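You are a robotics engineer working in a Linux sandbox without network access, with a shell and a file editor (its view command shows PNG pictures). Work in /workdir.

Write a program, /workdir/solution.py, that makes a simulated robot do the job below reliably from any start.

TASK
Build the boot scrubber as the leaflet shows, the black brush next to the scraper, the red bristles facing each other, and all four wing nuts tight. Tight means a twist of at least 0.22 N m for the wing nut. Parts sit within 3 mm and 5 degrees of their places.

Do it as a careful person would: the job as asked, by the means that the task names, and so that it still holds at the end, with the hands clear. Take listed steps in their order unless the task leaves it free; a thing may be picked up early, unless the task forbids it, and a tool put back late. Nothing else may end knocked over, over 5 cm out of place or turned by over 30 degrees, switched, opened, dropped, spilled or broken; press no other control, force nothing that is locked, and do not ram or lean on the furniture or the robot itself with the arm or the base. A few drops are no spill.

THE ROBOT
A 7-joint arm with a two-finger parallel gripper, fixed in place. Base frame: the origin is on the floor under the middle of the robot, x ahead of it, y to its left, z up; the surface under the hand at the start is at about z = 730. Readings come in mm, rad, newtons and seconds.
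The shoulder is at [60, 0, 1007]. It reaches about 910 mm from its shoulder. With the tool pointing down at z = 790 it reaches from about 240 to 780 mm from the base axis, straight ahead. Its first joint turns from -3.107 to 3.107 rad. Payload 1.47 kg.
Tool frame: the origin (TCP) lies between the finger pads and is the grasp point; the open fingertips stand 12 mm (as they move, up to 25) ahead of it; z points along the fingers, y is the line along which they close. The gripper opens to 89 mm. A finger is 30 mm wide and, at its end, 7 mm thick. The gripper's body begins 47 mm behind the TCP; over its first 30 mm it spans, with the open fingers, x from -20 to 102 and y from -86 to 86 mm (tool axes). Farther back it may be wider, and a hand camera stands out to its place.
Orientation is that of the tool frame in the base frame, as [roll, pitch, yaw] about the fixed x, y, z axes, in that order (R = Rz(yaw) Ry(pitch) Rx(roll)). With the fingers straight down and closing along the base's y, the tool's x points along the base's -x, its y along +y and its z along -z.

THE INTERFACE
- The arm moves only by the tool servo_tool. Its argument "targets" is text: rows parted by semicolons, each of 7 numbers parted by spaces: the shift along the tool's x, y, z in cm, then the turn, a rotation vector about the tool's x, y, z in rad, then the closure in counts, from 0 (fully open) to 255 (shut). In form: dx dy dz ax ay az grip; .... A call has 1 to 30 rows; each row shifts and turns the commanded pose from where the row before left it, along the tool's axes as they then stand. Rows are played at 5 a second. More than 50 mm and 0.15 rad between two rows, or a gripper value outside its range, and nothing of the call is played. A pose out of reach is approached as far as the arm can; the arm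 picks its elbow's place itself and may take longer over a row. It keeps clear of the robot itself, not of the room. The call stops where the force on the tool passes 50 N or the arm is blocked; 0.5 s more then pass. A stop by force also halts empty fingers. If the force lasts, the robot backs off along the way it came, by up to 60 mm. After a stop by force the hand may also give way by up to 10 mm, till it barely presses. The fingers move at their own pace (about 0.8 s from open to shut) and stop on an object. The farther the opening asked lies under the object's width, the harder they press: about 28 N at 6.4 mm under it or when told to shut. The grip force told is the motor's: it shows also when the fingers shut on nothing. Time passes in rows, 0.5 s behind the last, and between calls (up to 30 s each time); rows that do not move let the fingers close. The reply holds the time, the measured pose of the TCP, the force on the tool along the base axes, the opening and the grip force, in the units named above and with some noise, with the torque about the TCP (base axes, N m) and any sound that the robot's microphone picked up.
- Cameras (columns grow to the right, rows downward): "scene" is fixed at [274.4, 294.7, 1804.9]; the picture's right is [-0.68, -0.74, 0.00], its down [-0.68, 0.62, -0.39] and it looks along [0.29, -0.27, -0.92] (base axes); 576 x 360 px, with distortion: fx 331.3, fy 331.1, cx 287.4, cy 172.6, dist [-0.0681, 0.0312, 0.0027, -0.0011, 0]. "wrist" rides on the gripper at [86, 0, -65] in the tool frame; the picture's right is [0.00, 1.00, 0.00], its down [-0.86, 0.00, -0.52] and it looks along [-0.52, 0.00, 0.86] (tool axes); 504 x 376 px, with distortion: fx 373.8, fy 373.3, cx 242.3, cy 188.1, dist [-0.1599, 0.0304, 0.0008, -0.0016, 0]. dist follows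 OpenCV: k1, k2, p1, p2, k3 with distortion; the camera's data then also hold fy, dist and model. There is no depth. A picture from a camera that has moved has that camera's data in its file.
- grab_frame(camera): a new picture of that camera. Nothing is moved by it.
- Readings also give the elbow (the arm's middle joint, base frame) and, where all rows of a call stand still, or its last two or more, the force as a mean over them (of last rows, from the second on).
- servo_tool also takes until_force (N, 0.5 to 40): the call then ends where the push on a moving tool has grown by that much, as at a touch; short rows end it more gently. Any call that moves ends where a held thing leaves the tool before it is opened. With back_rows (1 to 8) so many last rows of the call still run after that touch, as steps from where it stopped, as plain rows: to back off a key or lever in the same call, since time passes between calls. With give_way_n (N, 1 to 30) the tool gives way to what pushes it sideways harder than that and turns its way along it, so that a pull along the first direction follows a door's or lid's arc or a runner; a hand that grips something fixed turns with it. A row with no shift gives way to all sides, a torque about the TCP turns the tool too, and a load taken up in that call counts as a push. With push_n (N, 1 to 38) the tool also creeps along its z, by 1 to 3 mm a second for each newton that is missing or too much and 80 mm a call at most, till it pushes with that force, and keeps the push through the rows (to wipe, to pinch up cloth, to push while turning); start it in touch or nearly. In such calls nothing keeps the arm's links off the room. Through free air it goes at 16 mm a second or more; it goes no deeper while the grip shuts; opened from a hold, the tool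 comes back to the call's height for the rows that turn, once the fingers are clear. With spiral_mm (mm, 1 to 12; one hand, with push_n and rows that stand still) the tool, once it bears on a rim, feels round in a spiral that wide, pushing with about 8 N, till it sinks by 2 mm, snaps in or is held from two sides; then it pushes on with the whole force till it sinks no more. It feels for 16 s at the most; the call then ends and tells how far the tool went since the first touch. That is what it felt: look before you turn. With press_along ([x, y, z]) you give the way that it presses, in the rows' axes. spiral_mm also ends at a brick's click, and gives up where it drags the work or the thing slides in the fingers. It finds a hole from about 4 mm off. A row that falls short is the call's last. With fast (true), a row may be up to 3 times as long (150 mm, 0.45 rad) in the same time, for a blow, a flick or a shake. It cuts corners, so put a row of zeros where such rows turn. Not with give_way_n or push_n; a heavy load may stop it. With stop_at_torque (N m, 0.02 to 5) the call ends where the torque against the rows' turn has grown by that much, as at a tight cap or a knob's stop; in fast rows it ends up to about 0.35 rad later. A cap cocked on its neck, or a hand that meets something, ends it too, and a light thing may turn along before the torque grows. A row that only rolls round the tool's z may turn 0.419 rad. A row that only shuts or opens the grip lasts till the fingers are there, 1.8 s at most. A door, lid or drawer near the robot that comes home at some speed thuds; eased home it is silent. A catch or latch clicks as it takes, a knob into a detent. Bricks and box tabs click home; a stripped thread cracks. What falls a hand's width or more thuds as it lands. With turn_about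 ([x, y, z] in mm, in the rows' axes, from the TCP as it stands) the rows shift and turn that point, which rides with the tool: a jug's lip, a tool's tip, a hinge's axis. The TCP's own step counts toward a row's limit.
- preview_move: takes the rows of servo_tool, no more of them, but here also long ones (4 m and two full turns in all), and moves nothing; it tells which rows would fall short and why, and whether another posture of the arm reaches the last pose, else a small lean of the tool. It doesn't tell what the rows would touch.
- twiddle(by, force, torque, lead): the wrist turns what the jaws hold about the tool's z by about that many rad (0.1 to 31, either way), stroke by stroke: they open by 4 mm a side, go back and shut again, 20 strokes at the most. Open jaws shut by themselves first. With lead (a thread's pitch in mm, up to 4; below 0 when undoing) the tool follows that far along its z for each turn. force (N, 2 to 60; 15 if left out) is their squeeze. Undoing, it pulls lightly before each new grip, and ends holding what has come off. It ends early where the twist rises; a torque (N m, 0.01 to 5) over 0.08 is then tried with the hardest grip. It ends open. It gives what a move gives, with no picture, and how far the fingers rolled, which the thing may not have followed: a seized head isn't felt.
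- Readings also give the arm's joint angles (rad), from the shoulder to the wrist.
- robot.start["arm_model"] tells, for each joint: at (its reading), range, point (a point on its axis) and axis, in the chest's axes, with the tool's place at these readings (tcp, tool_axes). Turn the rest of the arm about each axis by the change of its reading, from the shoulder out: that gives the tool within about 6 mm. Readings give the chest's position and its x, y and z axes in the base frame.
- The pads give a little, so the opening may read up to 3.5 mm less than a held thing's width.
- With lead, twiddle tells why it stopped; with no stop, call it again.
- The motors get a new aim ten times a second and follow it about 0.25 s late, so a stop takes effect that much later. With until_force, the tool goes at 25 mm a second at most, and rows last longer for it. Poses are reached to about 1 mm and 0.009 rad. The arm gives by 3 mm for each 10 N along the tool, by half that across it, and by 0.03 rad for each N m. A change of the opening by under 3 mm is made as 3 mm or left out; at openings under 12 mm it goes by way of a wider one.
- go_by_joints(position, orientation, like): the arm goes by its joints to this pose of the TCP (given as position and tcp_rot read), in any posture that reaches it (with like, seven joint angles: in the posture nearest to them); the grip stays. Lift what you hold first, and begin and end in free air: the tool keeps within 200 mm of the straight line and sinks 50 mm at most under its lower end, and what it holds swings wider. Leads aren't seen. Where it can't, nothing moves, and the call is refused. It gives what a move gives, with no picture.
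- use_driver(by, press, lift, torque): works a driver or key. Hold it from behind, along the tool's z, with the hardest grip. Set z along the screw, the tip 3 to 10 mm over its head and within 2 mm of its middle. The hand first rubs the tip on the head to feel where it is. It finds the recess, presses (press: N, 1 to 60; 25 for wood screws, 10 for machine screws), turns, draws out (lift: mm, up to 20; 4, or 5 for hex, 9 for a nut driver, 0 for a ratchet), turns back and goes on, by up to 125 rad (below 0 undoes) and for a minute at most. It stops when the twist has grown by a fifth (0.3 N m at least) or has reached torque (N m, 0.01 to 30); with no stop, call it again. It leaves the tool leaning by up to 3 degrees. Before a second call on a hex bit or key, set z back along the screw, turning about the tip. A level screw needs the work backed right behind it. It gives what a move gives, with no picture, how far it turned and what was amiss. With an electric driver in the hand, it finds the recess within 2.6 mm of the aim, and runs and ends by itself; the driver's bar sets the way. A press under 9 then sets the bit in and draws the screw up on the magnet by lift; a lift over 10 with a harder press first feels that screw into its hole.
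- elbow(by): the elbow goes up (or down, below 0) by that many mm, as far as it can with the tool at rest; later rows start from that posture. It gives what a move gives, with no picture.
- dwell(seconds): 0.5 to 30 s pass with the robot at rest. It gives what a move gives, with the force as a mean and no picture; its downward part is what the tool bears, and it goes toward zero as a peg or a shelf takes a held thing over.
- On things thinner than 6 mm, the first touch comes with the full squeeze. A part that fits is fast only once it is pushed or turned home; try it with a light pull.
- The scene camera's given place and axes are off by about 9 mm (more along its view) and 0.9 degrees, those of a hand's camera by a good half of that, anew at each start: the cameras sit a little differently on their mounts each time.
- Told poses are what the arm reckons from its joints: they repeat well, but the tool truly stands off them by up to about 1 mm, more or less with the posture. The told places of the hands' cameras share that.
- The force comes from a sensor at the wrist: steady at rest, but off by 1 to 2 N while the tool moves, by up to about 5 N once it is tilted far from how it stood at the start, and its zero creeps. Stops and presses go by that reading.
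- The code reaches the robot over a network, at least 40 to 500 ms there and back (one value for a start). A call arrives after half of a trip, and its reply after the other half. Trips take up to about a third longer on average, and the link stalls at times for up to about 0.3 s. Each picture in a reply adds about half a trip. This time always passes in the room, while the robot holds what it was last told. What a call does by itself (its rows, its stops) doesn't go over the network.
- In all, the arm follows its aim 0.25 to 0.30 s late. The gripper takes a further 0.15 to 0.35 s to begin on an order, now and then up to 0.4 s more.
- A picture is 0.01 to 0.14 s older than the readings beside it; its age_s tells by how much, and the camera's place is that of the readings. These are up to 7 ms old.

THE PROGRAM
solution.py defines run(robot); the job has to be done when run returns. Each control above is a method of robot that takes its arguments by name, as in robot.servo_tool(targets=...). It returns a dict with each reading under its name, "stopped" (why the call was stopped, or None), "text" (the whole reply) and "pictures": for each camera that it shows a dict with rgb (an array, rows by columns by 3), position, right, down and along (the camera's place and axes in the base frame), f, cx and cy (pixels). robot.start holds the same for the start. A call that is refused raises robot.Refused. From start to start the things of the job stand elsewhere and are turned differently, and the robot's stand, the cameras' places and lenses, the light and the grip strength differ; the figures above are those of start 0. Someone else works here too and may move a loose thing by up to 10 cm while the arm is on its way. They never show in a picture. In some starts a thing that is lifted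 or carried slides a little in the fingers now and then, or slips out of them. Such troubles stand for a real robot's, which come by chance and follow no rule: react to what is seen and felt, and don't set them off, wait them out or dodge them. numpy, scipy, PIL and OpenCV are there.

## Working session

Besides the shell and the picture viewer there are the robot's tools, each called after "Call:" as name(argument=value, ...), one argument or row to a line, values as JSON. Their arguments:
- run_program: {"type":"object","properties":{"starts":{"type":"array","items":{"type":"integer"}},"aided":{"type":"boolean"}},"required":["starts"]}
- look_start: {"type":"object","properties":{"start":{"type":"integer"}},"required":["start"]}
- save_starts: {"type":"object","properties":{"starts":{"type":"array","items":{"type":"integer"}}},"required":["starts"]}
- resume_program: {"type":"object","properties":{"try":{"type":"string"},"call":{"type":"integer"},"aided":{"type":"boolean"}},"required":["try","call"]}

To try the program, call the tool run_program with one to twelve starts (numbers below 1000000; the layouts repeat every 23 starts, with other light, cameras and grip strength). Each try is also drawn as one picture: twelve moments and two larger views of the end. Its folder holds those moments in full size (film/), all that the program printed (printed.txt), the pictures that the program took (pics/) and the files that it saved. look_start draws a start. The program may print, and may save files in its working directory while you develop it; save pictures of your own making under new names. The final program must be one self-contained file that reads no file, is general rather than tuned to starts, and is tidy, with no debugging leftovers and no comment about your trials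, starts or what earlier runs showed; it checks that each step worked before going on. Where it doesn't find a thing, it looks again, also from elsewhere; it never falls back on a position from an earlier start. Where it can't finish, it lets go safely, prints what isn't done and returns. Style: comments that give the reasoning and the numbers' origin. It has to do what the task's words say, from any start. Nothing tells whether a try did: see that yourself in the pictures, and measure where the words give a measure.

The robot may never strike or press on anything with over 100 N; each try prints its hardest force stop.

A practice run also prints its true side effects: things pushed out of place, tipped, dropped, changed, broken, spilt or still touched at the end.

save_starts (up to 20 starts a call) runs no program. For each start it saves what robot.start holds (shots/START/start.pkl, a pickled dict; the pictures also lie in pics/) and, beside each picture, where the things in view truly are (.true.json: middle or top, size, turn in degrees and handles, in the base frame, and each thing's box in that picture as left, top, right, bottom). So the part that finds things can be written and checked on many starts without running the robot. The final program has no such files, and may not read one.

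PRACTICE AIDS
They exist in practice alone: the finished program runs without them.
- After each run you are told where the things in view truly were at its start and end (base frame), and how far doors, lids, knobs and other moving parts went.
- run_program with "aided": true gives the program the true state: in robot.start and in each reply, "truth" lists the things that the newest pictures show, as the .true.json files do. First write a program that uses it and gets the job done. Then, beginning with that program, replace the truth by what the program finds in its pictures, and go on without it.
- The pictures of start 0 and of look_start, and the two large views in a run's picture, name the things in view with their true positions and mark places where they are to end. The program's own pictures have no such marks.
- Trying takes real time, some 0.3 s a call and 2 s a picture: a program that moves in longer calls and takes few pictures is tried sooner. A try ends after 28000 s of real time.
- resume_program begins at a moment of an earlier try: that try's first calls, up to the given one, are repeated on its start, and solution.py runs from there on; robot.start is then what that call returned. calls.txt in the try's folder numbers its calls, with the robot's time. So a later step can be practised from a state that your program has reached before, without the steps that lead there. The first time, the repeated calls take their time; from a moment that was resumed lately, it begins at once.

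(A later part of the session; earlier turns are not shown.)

```bash
cd /workdir; cp -r dev dev_034; wc -l dev/p*.py; cat dev/build.py; cat dev/harness.py; cat dev/p1_geom.py
```

```text
   133 dev/p1_geom.py
   210 dev/p2_view.py
   217 dev/p3_parts.py
   378 dev/p4_scene.py
   185 dev/p5_arm.py
   411 dev/p6_plan.py
   656 dev/p7_job.py
  2190 total
"""build.py final | dev [RUN CALL] [FILE]"""
import sys,glob,re,base64
mode=sys.argv[1]; a=sys.argv[2:]
src='\n\n'.join(open(f).read().strip('\n')+'\n' for f in sorted(glob.glob('/workdir/dev/p[0-9]_*.py')))
if mode=='final':
    src='\n'.join(l for l in src.split('\n') if not l.rstrip().endswith('#DEV'))
else:
    src+=open('/workdir/dev/harness.py').read()
    if len(a)>=2:
        r,s=a[0].split('_'); src+="import base64\nSTATE = pickle.loads(base64.b64decode(%r))\n"%base64.b64encode(open(f'/workdir/runs/{r}_start{s}/s{int(a[1]):03d}.pkl','rb').read()); a=a[2:]
    if a: src+='\n'+open(a[0]).read()
compile(src,'solution','exec')
open('/workdir/solution.py','w').write(src); print(len(src.split('\n')),'lines')

# ---- development harness ----
import pickle, time, traceback
np.set_printoptions(precision=1, suppress=True, linewidth=200)
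LOG = {'n': 0, 'f': None, 'arm': None, 't0': time.time()}
def log(*a):
    if LOG['f'] is None: LOG['f'] = open('log.txt', 'w')
    arm = LOG['arm']
    print('%6.1f' % (arm.clock if arm else 0), *[round(float(x), 2) if isinstance(x, (float, np.floating)) else x for x in a], file=LOG['f'], flush=True)
def keep(view):
    LOG['n'] += 1; view.n = LOG['n']
    pickle.dump(dict(picture=LOG['pic'], opening=view.opening, mount=view.mount, balance=LOG['arm'].balance if LOG['arm'] else np.ones(3), truth=LOG['truth']), open('v%03d.pkl' % LOG['n'], 'wb'))
    view.truth = LOG['truth']
def note(view, parts, held=False):
    pickle.dump([(kname(p.kind), p.T, held) for p in parts], open('n%03d.pkl' % view.n, 'wb'))
def kname(k): return k.name + ('' if k is k.proper else '/%.0f' % (np.degrees(np.arctan2(k.proper_pose[2, 1], k.proper_pose[2, 2])) % 360))
def desc(p):
    t = np.degrees(np.arccos(np.clip(p.T[2, 2], -1, 1)))
    return f"{kname(p.kind)} {p.middle.round(1)} yaw {heading(p.T):.0f} tilt {t:.0f} xz {np.degrees(np.arcsin(np.clip(p.T[2, 0], -1, 1))):.0f}"
def true_of(p, view):
    L = [t for t in (view.truth or []) if p.kind.name in t['name']]
    if not L: return ''
    t = min(L, key=lambda t: np.linalg.norm(t['centre'] - p.middle))
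    return f"| true {t['centre']} yaw {t['yaw']} tilt {t['tilt']}"
def six(step): return np.r_[step[:3], np.degrees(step[3:])].round(1)
class Spy:
    def __init__(s, robot):
        s.robot = robot; s.start = robot.start; s.Refused = robot.Refused; s.n = 0
        if STATE:
            s.n = STATE['call']; LOG['call'] = s.n
        LOG['start'] = {k: v for k, v in s.start.items() if k not in ('pictures', 'truth')}; LOG['last'] = LOG['start']
    def __getattr__(s, name):
        def call(**k):
            r = getattr(s.robot, name)(**k)
            s.n += 1; LOG['call'] = s.n
            if name == 'grab_frame': LOG['pic'] = r['pictures'][k['camera']]; LOG['truth'] = r.get('truth')
            else:
                LOG['last'] = {a: r[a] for a in ('position', 'tcp_rot', 'joint angles', 'grip_width', 'wrist_force', 'wrist_torque', 'gripper_force', 'stopped', 'clock')}
                extra = [l for l in r['text'].split('\n') if l.split(':')[0] in ('sound', 'heard', 'the tool went since the first touch') or 'thud' in l or 'crack' in l]
                with open('trace.txt', 'a') as f:
                    print(s.n, r['clock'], name, k['targets'].count(';') + 1 if 'targets' in k else '', {a: b for a, b in k.items() if a not in ('targets', 'like', 'position', 'orientation')}, r['position'], 'f', r['wrist_force'], 't', r['wrist_torque'], 'w', r['grip_width'], r['gripper_force'], 'q', np.round(r['joint angles'], 2).tolist(), (r['stopped'] or '')[:70], extra, file=f)
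                if extra and 'touch' not in extra[0]: log('SOUND', extra)
            return r
        return call
def attitude(T): return 'yaw %.0f tilt %.0f roll %.0f' % (heading(T), np.degrees(np.arcsin(T[2, 0])), np.degrees(np.arcsin(T[2, 1])))
STATE = None
def checkpoint(job):
    a, S = job.arm, job.scene
    pickle.dump(dict(call=LOG['call'], n=LOG['n'], start=LOG['start'], last=LOG['last'], base=S.base, board=S.board, safe=job.safe_height,
                     parts=[dict(p.__dict__, kind=kname(p.kind)) for p in S.parts], arm={k: getattr(a, k) for k in ('mount', 'balance', 'offsets', 'closure', 'aim')}), open('s%03d.pkl' % LOG['call'], 'wb'))
def restore(job):
    if not STATE: return
    job.arm.__dict__.update(STATE['arm']); job.scene = Scene(STATE['base']); job.scene.board = STATE.get('board', STATE['base']); job.safe_height = STATE['safe']; job.bench_middle = job.scene.board[1, 3]; LOG['n'] = STATE['n']
    for d in STATE['parts']:
        p = Part(None, None); p.__dict__.update(d); p.kind = next(k for k in KINDS if kname(k) == d['kind']); job.scene.parts.append(p)
    pickle.dump((job.arm.mount, job.arm.balance, job.scene.base), open('calibration.pkl', 'wb'))
def log_hand(job, view, held):
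    H = job.held if held is None else held; p = Part(job.part.kind, view.tool @ H); note(view, [p], True)
    d = six(np.r_[(H - job.held)[:3, 3], vector_of(H[:3, :3] @ job.held[:3, :3].T)])
    log('   in hand', view.n, 'DOUBT' * (held is None), d[[0, 2, 4]], np.array(getattr(view, 'rating', ())).round(2).tolist(), 'w', job.arm.opening, desc(p), true_of(p, view))
import itertools
from collections import namedtuple

import cv2
import numpy as np
from scipy.optimize import least_squares  #DEV
from scipy.optimize import linprog
from scipy.spatial import ConvexHull
from scipy.spatial.transform import Rotation

# ----------------------------------------------------------------------------------------
# Poses (4 x 4, millimetres) and convex solids
# ----------------------------------------------------------------------------------------
X, Y, Z = np.eye(3)


def unit(v):
    return v / np.maximum(np.linalg.norm(v, axis=-1, keepdims=True), 1e-12)


def pose(position=(0, 0, 0), rotation=np.eye(3)):
    T = np.eye(4)
    T[:3, :3], T[:3, 3] = rotation, position
    return T


def shift(x=0.0, y=0.0, z=0.0):
    return pose((x, y, z))


def placed(T, position):
    return pose(position, T[:3, :3])


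def rotation_of(vector):
    return cv2.Rodrigues(np.array(vector, float))[0]


def vector_of(rotation):
    return Rotation.from_matrix(rotation).as_rotvec()


def turn(axis, degrees):
    return pose(rotation=rotation_of(axis * np.radians(degrees)))


def inverse(T):
    return pose(-T[:3, :3].T @ T[:3, 3], T[:3, :3].T)


def carry(T, points):
    return np.asarray(points, float) @ T[:3, :3].T + T[:3, 3]


def nudged(T, step):
    """T moved by step = (shift, rotation vector), both in its own axes."""
    return T @ pose(step[:3], rotation_of(step[3:]))


def step_between(A, B):
    D = inverse(A) @ B
    return np.r_[D[:3, 3], vector_of(D[:3, :3])]


def swing(a, b):
    """The shortest rotation vector that turns direction a into direction b."""
    axis = np.cross(a, b)
    return unit(axis) * np.arctan2(np.linalg.norm(axis), a @ b)


def degrees_between(a, b):
    return np.degrees(np.arccos(np.clip(unit(a) @ unit(b), -1, 1)))


def heading(T):
    return np.degrees(np.arctan2(T[1, 0], T[0, 0]))


class Solid:
    """A convex body, with points strung along its edges for outlines and clearances."""

    def __init__(self, corners, spacing=2.0):
        hull = ConvexHull(np.array(corners, float))
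        self.corners, self.middle, self.spacing = hull.points, hull.points.mean(0), spacing
        self.radius = np.linalg.norm(self.corners - self.middle, axis=1).max()
        self.planes = np.unique(hull.equations.round(6), axis=0)
        samples = []
        for face, (triangle, neighbours) in enumerate(zip(hull.simplices, hull.neighbors)):
            for k, other in enumerate(neighbours):
                if other > face and hull.equations[face, :3] @ hull.equations[other, :3] < 0.9999:
                    a, b = np.delete(triangle, k)
                    count = max(1, round(np.linalg.norm(hull.points[a] - hull.points[b]) / spacing))
                    samples += [(a, b, face, other, (i + 0.5) / count) for i in range(count)]
        samples = np.array(samples)
        a, b, left, right = samples[:, :4].astype(int).T
        self.ends = a, b, samples[:, 4:]  #DEV
        self.points = hull.points[a] + samples[:, 4:] * (hull.points[b] - hull.points[a])
        self.tangents = unit(hull.points[b] - hull.points[a])
        self.faces = hull.equations[left], hull.equations[right]

    def on_outline(self, eye):
        left, right = (face[:, :3] @ eye + face[:, 3] > 0 for face in self.faces)
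        return left != right

    def entry(self, eye, points):
        """Where the rays from the eye enter the body (1 = at the point; inf = they miss)."""
        slope = (points - eye) @ self.planes[:, :3].T
        t = -(self.planes[:, :3] @ eye + self.planes[:, 3]) / np.where(abs(slope) < 1e-9, 1e-9, slope)
        near, far = np.where(slope < 0, t, 0).max(1), np.where(slope >= 0, t, np.inf).min(1)
        return np.where(near < far, near, np.inf)

    def gap(self, points):
        """A lower bound of each point's distance from the body; negative inside."""
        return (points @ self.planes[:, :3].T + self.planes[:, 3]).max(1)


def box(xs, ys, zs, spacing=2.0):
    return Solid(list(itertools.product(xs, ys, zs)), spacing)


def ring(radius, z, x=0.0, y=0.0, sides=24):
    angles = np.arange(sides) * 2 * np.pi / sides
    return [(x + radius * np.cos(a), y + radius * np.sin(a), z) for a in angles]


def cylinder(radius, zs, x=0.0, y=0.0, sides=24, spacing=2.0):
    return Solid([p for z in zs for p in ring(radius, z, x, y, sides)], spacing)


def plate(outline_xz, thickness, spacing=2.0):
    return Solid([(x, s * thickness / 2, z) for x, z in outline_xz for s in (-1, 1)], spacing)
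```

```bash
cd /workdir; cat dev/p2_*.py dev/p3_*.py
```

```text
# ----------------------------------------------------------------------------------------
# Pictures of the hand camera, and fitting outlines to them
# ----------------------------------------------------------------------------------------
# The camera's stated place on the gripper; its true place is measured in every run.
STATED_MOUNT = pose((86, 0, -65), unit(np.array([[0, 1, 0], [-0.8568, 0, -0.5157], [-0.5157, 0, 0.8568]])).T)


def ramp(value, zero, one):
    return np.clip((value - zero) / (one - zero), 0, 1)


class View:
    def __init__(self, picture, opening, mount, balance):
        u, _, vt = np.linalg.svd(np.array([picture["right"], picture["down"], picture["along"]]).T)
        self.tool = pose(picture["position"], u @ vt) @ inverse(STATED_MOUNT)
        self.opening, self.mount = opening, mount
        self.load = []    # the bodies of a part that is in the fingers
        self.raw = picture["rgb"].astype(np.float32)
        self.size = np.array(self.raw.shape[1::-1])
        self.focal = np.array([picture["f"], picture.get("fy", picture["f"])])
        self.centre = np.array([picture["cx"], picture["cy"]])
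        self.lens = np.array(picture.get("dist", np.zeros(5)), float)
        self.set_balance(balance)

    def set_balance(self, balance):
        """Scores from 0 to 1 for each material, once the board has its usual colour."""
        self.rgb = self.raw * np.float32(balance)
        r, g, b = cv2.split(cv2.GaussianBlur(self.rgb, (0, 0), 0.7) + 3)
        light = (r + g + b) / 3
        glint = ramp(self.raw[..., 0], 200, 230) * ramp(g / r, 0.87, 0.92) * ramp(b / g, 0.96, 0.88)
        black = np.maximum(ramp(light, 110, 75) * ramp(g / r, 1.13, 1.06) * ramp(b / r, 0.74, 0.86),
                           ramp(light, 62, 44) * ramp(g / r, 1.32, 1.22) * ramp(g / r, 0.70, 0.77))
        brass = np.maximum(ramp(b / g, 0.60, 0.44) * ramp(g / r, 0.56, 0.64), glint * ramp(g / r, 1.08, 1.04))
        steel = ramp(b / r, 0.72, 0.90) * ramp(g / r, 1.12, 1.05)
        self.score = {
            "green": ramp(g / r, 0.88, 1.04),
            "dark": ramp(light, 85, 45),
            # The grey mat in shadow is nearly black too, so this score goes on rising with darkness.
            "black": black * (1 + 1.2 * np.log(np.clip(80 / light, 1, 2.6))),
            "brass": brass,
            # Thin brass edges blur into the grey mat or a shiny strip; against those, being yellowish is enough.
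            "yellow": brass + np.maximum(brass, ramp(b / g, 0.90, 0.72)),
            "red": ramp(g / r, 0.52, 0.42) * ramp(b / g, 0.60, 0.72),
            "brown": ramp(g / r, 0.79, 0.73) * ramp(g / r, 0.48, 0.56) * ramp(b / g, 0.58, 0.68) * ramp(r, 150, 120),
            "wood": ramp(g / r, 0.98, 0.90) * ramp(g / r, 0.62, 0.72) * ramp(light, 35, 60),
            "pale": ramp(b / g - light / 1300, 0.66, 0.61) * ramp(g / r, 0.72, 0.77) * ramp(g / r, 0.94, 0.89),
            "steel": steel,
            # On something grey, flat steel only stands out where it mirrors the ceiling's light.
            "mirror": steel * (1 + ramp(light, 175, 225)),
            "shade": -np.log(light),
        }

    @property
    def camera(self):
        return self.tool @ self.mount

    @property
    def eye(self):
        return self.camera[:3, 3]

    def project(self, points):
        q = carry(inverse(self.camera), points)
        n = q[..., :2] / np.maximum(q[..., 2:], 1.0)
        x, y = n[..., 0], n[..., 1]
        r2 = np.minimum(x * x + y * y, 2.0)
        k1, k2, p1, p2, k3 = self.lens
        bent = n * (1 + r2 * (k1 + r2 * (k2 + r2 * k3)))[..., None]
        bent += np.stack([2 * p1 * x * y + p2 * (r2 + 2 * x * x), p1 * (r2 + 2 * y * y) + 2 * p2 * x * y], -1)
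        return bent * self.focal + self.centre

    def rays(self, pixels):
        n = (np.array(pixels, float).reshape(-1, 1, 2) - self.centre) / self.focal
        n = cv2.undistortPointsIter(n, np.eye(3), self.lens, None, None, (cv2.TERM_CRITERIA_COUNT, 20, 0))
        return np.c_[n[:, 0], np.ones(len(n))] @ self.camera[:3, :3].T

    def at_height(self, pixels, z):
        rays = self.rays(pixels)
        return self.eye + rays * (z - self.eye[2]) / rays[:, 2:]

    def pixel_size(self, points):
        return np.linalg.norm(points - self.eye, axis=-1) / self.focal[0]

    def within(self, pixels, margin=2):
        return ((pixels >= margin) & (pixels <= self.size - 1 - margin)).all(-1)

    @staticmethod
    def sample(image, pixels):
        pixels = np.float32(pixels)
        return cv2.remap(image, pixels[..., 0], pixels[..., 1], cv2.INTER_LINEAR, borderMode=cv2.BORDER_REPLICATE)


def in_the_way(view, middle, radius, bodies):
    """Those (solid, pose) bodies that may hide some of the ball round `middle`."""
    sight, distance = unit(middle - view.eye), np.linalg.norm(middle - view.eye)
    near = []
    for solid, T in bodies:
        to_body = carry(T, solid.middle) - view.eye
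        along = np.clip(to_body @ sight, 0, distance)
        if np.linalg.norm(to_body - along * sight) < solid.radius + radius * min(1, (along + solid.radius) / distance):
            near.append((solid, T))
    return near


def hidden(view, points, bodies, before=0.999):
    """Which points have one of the (solid, pose) bodies in their line of sight."""
    result = np.zeros(len(points), bool)
    for solid, T in bodies:
        back = inverse(T)
        result |= solid.entry(carry(back, view.eye), carry(back, points)) < before
    return result


def outline(view, feature, T, blockers=()):
    """The visible outline of a feature at pose T: points in its frame, outward normals in the picture."""
    eye, own = carry(inverse(T), view.eye), [(s, T) for s in feature.solids + feature.masks]
    found = []
    for k, solid in enumerate(feature.solids):
        rim = solid.on_outline(eye)
        points, tangents = solid.points[rim], solid.tangents[rim]
        out = unit(np.cross(tangents, points - eye))
        out *= np.sign((out * (points - solid.middle)).sum(1))[:, None]
        pixels = view.project(carry(T, points))
        normals = unit(view.project(carry(T, points + 0.1 * tangents)) - pixels)[:, ::-1] * (1, -1)
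        out *= 2.5 * view.pixel_size(carry(T, points))[:, None]
        beside = carry(T, points + out)
        normals *= np.sign((normals * (view.project(beside) - pixels)).sum(1))[:, None]
        keep = view.within(pixels, 4) & ~hidden(view, beside, own[:k] + own[k + 1:], np.inf)
        keep &= ~hidden(view, beside, blockers, 1.0) & ~hidden(view, carry(T, points - out), blockers)
        found.append((points[keep], normals[keep]))
    return [np.concatenate(column) for column in zip(*found)]


def find_edges(view, material, pixels, normals, reach):
    """Along each normal, the pixel where the material ends, and by how much its score drops."""
    steps = np.arange(-reach - 2, reach + 2.25, 0.5)
    profile = view.sample(view.score[material], pixels[:, None] + steps[:, None] * normals[:, None])
    drop = (profile[:, :-8] + profile[:, 2:-6] - profile[:, 6:-2] - profile[:, 8:]) / 2
    steps = steps[4:-4]
    best = (drop * (1 - 0.5 * (steps / reach) ** 2)).argmax(1)
    offset = steps[best]
    # The scores saturate, so the edge is refined to where the two sides' colours mix by half.
    near = np.arange(-2.5, 2.75, 0.5)
    for _ in range(2):
        colours = view.sample(view.rgb, pixels[:, None] + (offset[:, None] + near)[..., None] * normals[:, None])
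        inner, outer = colours[:, :2].mean(1, keepdims=True), colours[:, -2:].mean(1, keepdims=True)
        share = ((colours - outer) * (inner - outer)).sum(2) / (((inner - outer) ** 2).sum(2) + 1e-3)
        offset = offset + np.clip((np.clip(share, 0, 1).mean(1) - 0.5) * 5.5, -1, 1)
    edges = pixels + offset[:, None] * normals
    return edges, drop[np.arange(len(best)), best] * view.within(edges, 3)


class Edges:
    """The edges in a picture that lie within `reach` mm of a feature's outline."""

    def __init__(self, view, feature, T, blockers, reach):
        self.view = view
        self.points, self.normals = outline(view, feature, T, blockers)
        self.pixels, self.noise = np.zeros((0, 2)), 1.0
        if len(self.points):
            size = np.median(view.pixel_size(carry(T, self.points)))
            reach = np.clip(max(reach, 2 * feature.roughness) / size, 2, 40)
            pixels, drop = find_edges(view, feature.material, view.project(carry(T, self.points)), self.normals, reach)
            clear = drop > 0.35
            self.points, self.normals, self.pixels = self.points[clear], self.normals[clear], pixels[clear]
            self.noise = reach / 4

    def misfit(self, T):
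        return ((self.view.project(carry(T, self.points)) - self.pixels) * self.normals).sum(1) / self.noise


def robust_steps(misfit, x, spread, rounds=3):
    """Gauss-Newton with Cauchy weights, and a prior of the given spread round x = 0."""
    for _ in range(rounds):
        r = misfit(x)
        J = np.stack([(misfit(x + d) - r) * 1e3 for d in np.diag(spread * 1e-3)], 1)
        weight = 0.25 / (1 + r * r)    # neighbouring edge points err together, so each counts a quarter
        x = x - spread * np.linalg.solve(J.T @ (J * weight[:, None]) + np.eye(len(x)), J.T @ (weight * r) + x / spread)
    return x


def fit(features, T, views, blockers, spread, frame, reaches):
    """Move pose T till the outlines lie on the pictures' edges; spread is (mm x 3, degrees x 3) in `frame`."""
    inside, spread = inverse(frame) @ T, np.r_[spread[:3], np.radians(spread[3:])]
    step = np.zeros(6)
    for reach in reaches:
        edges = [Edges(view, feature, nudged(frame, step) @ inside, near, reach)
                 for view, near in zip(views, blockers) for feature in features]

        def misfit(x):
            moved = nudged(frame, x) @ inside
            return np.concatenate([e.misfit(moved) for e in edges])

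        step = robust_steps(misfit, step, spread)
    return nudged(frame, step) @ inside


def contrast(features, T, views, blockers):
    """How well pose T explains the pictures (1 = the material ends all along the outline), and mm of outline seen."""
    drops = []
    for view, near in zip(views, blockers):
        for feature in features:
            points, normals = outline(view, feature, T, near)
            if len(points):
                points = carry(T, points)
                across = normals * (1.5 + (0.4 + 1.5 * feature.roughness) / view.pixel_size(points))[:, None]
                inner, outer = view.sample(view.score[feature.material], view.project(points) + np.stack([-across, across]))
                drops += list(np.clip(inner - outer, 0, 1))
    return float(np.mean(drops)) if drops else 0.0, 2.0 * len(drops)


# ----------------------------------------------------------------------------------------
# The kit. Sizes were measured in close pictures of the hand camera.
# ----------------------------------------------------------------------------------------
# An outline to look for: the union of `solids`, save where `masks` lie before or behind it.
# Bristles are ragged by `roughness` mm.
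Feature = namedtuple("Feature", "material solids masks roughness", defaults=([], 0.0))

# The base's frame has its origin in the middle of the plate's top, x away from the scraper.
BOARD_TOP, TABLE_TOP, STUD_TOP, RIM_TOP, POST_TOP = -7.0, -18.0, 87.0, 10.0, 30.0
BOARD_X, BOARD_Y = (-180.0, 140.0), (-390.0, 390.0)
POCKETS_X, SLOT_X = (-50.0, 12.0, 74.0), -98.0
STUDS_X, STUDS_Y = (80.0, -56.0), (92.0, -92.0)
STUDS = [(x, y) for x in STUDS_X for y in STUDS_Y]
BRISTLE_TOP = 38.0    # of the sole brushes in their pockets
BRUSH_SEAT, STRIP_SEAT, NUT_SEAT = 36.0, 70.0, 73.0    # tube 36, side brush 34, strip 3
THREAD_START = 80.0    # a nut slides down its stud this far before the thread takes it
SHOULDER = 70.5    # under its thread a stud is a little thicker, and a hole's rim can catch there
SUPPORT_TOP = BOARD_TOP + 9

PLATE = Solid([p for x in (-102.8, 102.8) for y in (-105.8, 105.8) for z in (-5, 0) for p in ring(12.5, z, x, y, 16)], 4)
PLATE_OUTLINE = Feature("green", [PLATE])
STUD_ENDS = Feature("steel", [cylinder(3.6, (STUD_TOP - 12, STUD_TOP), x, y, 12) for x, y in STUDS])
BASE_POSTS = ([cylinder(4, (0, STUD_TOP), x, y, 6, 6) for x, y in STUDS]
              + [box((-105, -91), (58 * s, 76 * s), (0, POST_TOP), 6) for s in (-1, 1)])
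BASE_FLATS = [box((-115, 115), (-118, 118), (-30, 0), 8)] + [box((x - 25, x + 25), (-65, 65), (0, RIM_TOP), 8) for x in POCKETS_X]
# The board's frame is that of the base in its place on it. It has bars for the strips, blocks for the
# scraper and pegs for the tubes, and the leaflet leans back behind its left half.
BOARD_POSTS = ([box((x - 4, x + 4), (151 * s, 193 * s), (BOARD_TOP, SUPPORT_TOP), 6) for x in (-20, 69) for s in (-1, 1)]
               + [box((-111, -90), (y - 7, y + 7), (BOARD_TOP, BOARD_TOP + 13), 6) for y in (-345, -255)]
               + [cylinder(3, (BOARD_TOP, BOARD_TOP + 10), -140, y, 6, 6) for y in (186, 242, 298, 354)])
LEAFLET = Solid([(x, y, z) for y in (90, 490) for x, z in ((140, TABLE_TOP), (400, TABLE_TOP), (400, 280), (330, 280))], 20)
# A wall stands 660 mm from the board's middle, so the hand keeps within this distance of it on both sides.
HALF_BENCH = 610.0
BOARD_FLATS = ([box(BOARD_X, BOARD_Y, (-30, BOARD_TOP), 8), LEAFLET]
               + [box((-500, 300), (HALF_BENCH * s, 700 * s), (TABLE_TOP, 600), 50) for s in (-1, 1)])


def rounded_block(length, width, height, radius):
    ways = unit(np.array([w for w in itertools.product((-1, 0, 1), repeat=3) if any(w)], float))
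    core = itertools.product((radius - length / 2, length / 2 - radius), (radius - width / 2, width / 2 - radius),
                             (radius, height - radius))
    return Solid([corner + radius * way for corner in core for way in ways])


def tapered(lower, upper):
    return Solid([(sx * x, sy * y, z) for x, y, z in (lower, upper) for sx in (-1, 1) for sy in (-1, 1)])


def holes(radius, z):
    return Feature("shade", [cylinder(radius, (z - 0.02, z), x, spacing=9) for x in (-68, 68)])


class Kind:
    """A sort of part. Its frame has the origin in the middle of its foot, x along it and z up as built in."""

    def __init__(self, name, count, solids, features, patch, rests, twins, in_hand=None, colour=None, ample=None):
        self.name, self.count, self.solids, self.features = name, count, solids, features
        # In the hand, bristles are too near to give a clean outline. The first feature is the one that always shows.
        self.features_in_hand = in_hand or features
        self.colour = colour or features[0].material
        self.patch = patch    # length, width and height of the patch of that colour, which gives it away from above
        self.rests = rests    # how it may lie, seen from the foot of that patch
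        self.twins = twins    # the turns that leave it looking the same
        self.corners = np.vstack([s.corners for s in solids])
        self.middle = (self.corners.min(0) + self.corners.max(0)) / 2
        self.radius = np.linalg.norm(self.corners - self.middle, axis=1).max()
        self.ample = ample or 3.5 * self.radius    # mm of outline that have to show for a fit to count in full
        self.small = self.radius < 30
        # A part that has fallen over is a kind of its own. These are its proper kind, and its pose as such.
        self.proper, self.proper_pose = self, AS_IS
        if self.small:
            grid = np.stack(np.meshgrid(*[np.arange(-21, 37, 1.2)] * 3), -1).reshape(-1, 3)
            self.filling = grid[np.min([s.gap(grid) for s in solids], 0) < 0] - self.middle


AS_IS, HALF_TURN = np.eye(4), turn(Z, 180)


def upside_down(axis, height):
    return shift(z=height) @ turn(axis, 180)


def sole_brush(black):
    block, tufts = rounded_block(120, 40, 15.5, 2), box((-53.5, 53.5), (-13.5, 13.5), (15.5, 29))
    strays = tapered((56, 17, 15.5), (61, 23, 39))
    solids, twins = [box((-60, 60), (-20, 20), (0, 38), 4)], [AS_IS, HALF_TURN]
    if black:
        features = [Feature("black", [block], [strays]), Feature("black", [block, tapered((54, 14, 15.5), (55, 15, 31))], [], 1.5)]
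        return Kind("black sole brush", 1, solids, features, (120, 42, 18), [AS_IS], twins, features[:1])
    return Kind("brown sole brush", 2, solids, [Feature("brown", [tufts], [], 1.5)], (109, 30, 24), [AS_IS], twins,
                [Feature("wood", [block], [strays])])


def scraper():
    top = [(-70, 50), (-50, 50), (-40, 44), (40, 44), (50, 50), (70, 50)]
    edge = [plate([a, b, (b[0], b[1] - 0.05), (a[0], a[1] - 0.05)], 4) for a, b in zip(top, top[1:])]
    edge.sort(key=lambda s: abs(s.middle[0]))
    return Kind("scraper", 1, [box((-70, 70), (-2, 2), (0, 47), 4)], [Feature("steel", edge)],
                (140, 5, 47), [AS_IS], [AS_IS, HALF_TURN])


def spacer_tube():
    body = cylinder(10, (0, 36))
    return Kind("spacer tube", 4, [body], [Feature("black", [body])], (22, 16, 14),
                [AS_IS] + [turn(Z, yaw) @ turn(X, 90) for yaw in range(0, 180, 12)], [AS_IS, upside_down(Y, 36)])


def side_brush():
    block, tufts = box((-92, 92), (-15, 15), (0, 34)), box((-82, 82), (15, 39.5), (4, 30))
    features = [Feature("red", [tufts], [block], 1.5), holes(4.75, 34)]
    return Kind("side brush", 2, [box((-92, 92), (-15, 15), (0, 34), 4), box((-82, 82), (15, 42), (3, 31), 4)], features,
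                (162, 25, 24), [shift(y=-27), HALF_TURN @ shift(y=-27)], [AS_IS], [features[1], Feature("wood", [block])], ample=230)


def clamp_strip():
    body = box((-90, 90), (-14, 14), (0, 3))
    return Kind("clamp strip", 2, [body], [Feature("steel", [body]), holes(5.15, 3)],
                (180, 28, 10), [shift(z=SUPPORT_TOP - BOARD_TOP), AS_IS], [AS_IS, HALF_TURN])


def wing_nut():
    wing = [(7, 1), (12.5, 4.3), (18.7, 11.7), (19.3, 17.5), (16, 20.7), (11.5, 19), (7, 10)]
    solids = [cylinder(8, (0, 9.6))] + [plate([(s * x, z) for x, z in wing], 2.8, 1.5) for s in (-1, 1)]
    # It comes to rest in many ways, so all are tried, about 22 degrees apart.
    rests = [turn(Z, yaw) @ turn(X, lean) @ turn(Z, roll) for lean in np.arange(0, 181, 22.5)
             for yaw in np.linspace(0, 360, max(1, round(16 * np.sin(np.radians(lean)))), endpoint=False)
             for roll in np.arange(0, 180, 22.5)]
    return Kind("wing nut", 4, solids, [Feature("yellow", solids), Feature("brass", solids)], (16, 10, 9), rests, [AS_IS, HALF_TURN],
                colour="brass", ample=150)


def fallen(kind, roll, patch, features=None):
    """A long part that lies rolled over by so many degrees, in a frame that is level again."""
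    length, width, height = abs(turn(X, 90 * round(roll / 90))[:3, :3] @ np.ptp(kind.corners, axis=0))
    T = shift(z=height / 2) @ turn(X, roll) @ pose(-kind.middle)

    def moved(solids):
        return [Solid(carry(T, solid.corners), solid.spacing) for solid in solids]

    features = [f._replace(solids=moved(f.solids), masks=moved(f.masks)) for f in features or kind.features]
    across = np.vstack([solid.corners for solid in features[0].solids])[:, 1]
    centred = shift(y=-(across.min() + across.max()) / 2)
    body = box((-length / 2, length / 2), (-width / 2, width / 2), (0, height), 4)
    variant = Kind(kind.name, kind.count, [body], features, patch, [centred, HALF_TURN @ centred], [AS_IS], ample=kind.ample)
    variant.proper, variant.proper_pose = kind, T
    return variant


BROWN, BLACK = sole_brush(black=False), sole_brush(black=True)
SCRAPER, TUBE, SIDE, STRIP, NUT = scraper(), spacer_tube(), side_brush(), clamp_strip(), wing_nut()
SCRAPER_FACE = [plate([(-70, 0), (70, 0), (70, 44), (-70, 44)], 4)] + [
    plate([(30 * s, 38), (70 * s, 38), (70 * s, 50), (50 * s, 50)], 4) for s in (-1, 1)]
FLAT_SCRAPER = fallen(SCRAPER, -90, (140, 46, 4), [Feature("mirror", SCRAPER_FACE)])
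# On its side a sole brush rests on its block's edge and its bristles' tips, 8 degrees past square.
SOLE_BLOCK, SOLE_TUFTS = rounded_block(120, 40, 17.5, 2), box((-54, 54), (-15, 15), (17.5, 37))
FALLEN_BRUSHES = [
    fallen(SIDE, 90, (162, 26, 50), SIDE.features[:1]),
    fallen(BROWN, 98, (109, 22, 30), [Feature("brown", [SOLE_TUFTS], [SOLE_BLOCK], 1.0), Feature("pale", [SOLE_BLOCK], [], 0.5)]),
    fallen(BLACK, 98, (120, 40, 30), [Feature("black", [SOLE_BLOCK, SOLE_TUFTS], [], 0.5)])]
KINDS = [SIDE, BROWN, BLACK, *FALLEN_BRUSHES, STRIP, SCRAPER, FLAT_SCRAPER, TUBE, NUT]
WING_TIPS = [(-19.3, 0, 15), (19.3, 0, 15)]
# From how high each kind of part is guided into its seat.
ENTRY = {BROWN: RIM_TOP, BLACK: RIM_TOP, SCRAPER: POST_TOP, TUBE: STUD_TOP, SIDE: STUD_TOP, STRIP: STUD_TOP, NUT: STUD_TOP}


class Part:
    def __init__(self, kind, T):
        self.kind, self.T, self.tries = kind, T, 0
        self.built_in = self.run_down = self.tight = False

    @property
    def middle(self):
        return carry(self.T, self.kind.middle)

    @property
    def bodies(self):
        return [(solid, self.T) for solid in self.kind.solids]


# ----------------------------------------------------------------------------------------
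# The gripper's shape, in the tool frame
# ----------------------------------------------------------------------------------------
def fingertip(opening):
    """How far the fingertips stand ahead of the TCP: they swing on links 55 mm long."""
    return 23.6 - 55 + np.sqrt(55 ** 2 - (opening / 2 - 8.9) ** 2)


PADS = [box((-13.85, 13.85), (0, 2 * s), (-42, -0.6), 1.5) for s in (-1, 1)]
BLADES = [box((-15, 15), (2 * s, 8.05 * s), (-46, 0), 1.5) for s in (-1, 1)]
KNUCKLES = [box((-14, 14), (8 * s, 14 * s), (-46, -15), 3) for s in (-1, 1)]
LINKS = [Solid([(x, s * y, z) for x in (-20, 20) for y, z in ((0, -36), (24, -36), (0, -75), (42, -75))], 5) for s in (-1, 1)]
# The outer links' elbows stand out farthest; they were felt out against a built-in side brush.
ELBOWS = [Solid([(x, s * y, z) for x in (-13, 13) for y, z in ((20, -50), (31, -54), (50, -65), (55, -72), (55, -90), (20, -90))], 4)
          for s in (-1, 1)]
GRIPPER_BODY = [box((-20, 20), (-55, 55), (-77, -47), 10), box((20, 103), (-48, 48), (-110, -47), 10),
                box((-42, 42), (-55, 55), (-170, -77), 10)]


def finger_frames(tool, opening):
    return [tool @ shift(0, s * opening / 2, fingertip(opening)) for s in (-1, 1)]


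def finger_bodies(tool, opening):
    frames = finger_frames(tool, opening)
    return [(pair[side], frames[side]) for pair in (PADS, BLADES, KNUCKLES, LINKS) for side in (0, 1)]


def skin(solid, spacing):
    """Points all over a solid's surface."""
    spans = zip(solid.corners.min(0), solid.corners.max(0))
    grid = np.array(list(itertools.product(*[np.linspace(a, b, int((b - a) / spacing) + 2) for a, b in spans])))
    return np.vstack([solid.corners, solid.points, grid[abs(solid.gap(grid) + spacing / 2) < spacing / 2 + 0.01]])


# The front 33 mm of each finger are what the camera's place is measured by.
FINGER_FRONTS = [Feature("dark", [box((-13.85, 13.85), (0, 2 * s), (-33, -0.6)), box((-15, 15), (2 * s, 8.05 * s), (-33, 0))],
                         [box((-15, 15), (0, 8 * s), (-46, -33)), KNUCKLES[side], LINKS[side]]) for side, s in enumerate((-1, 1))]
```

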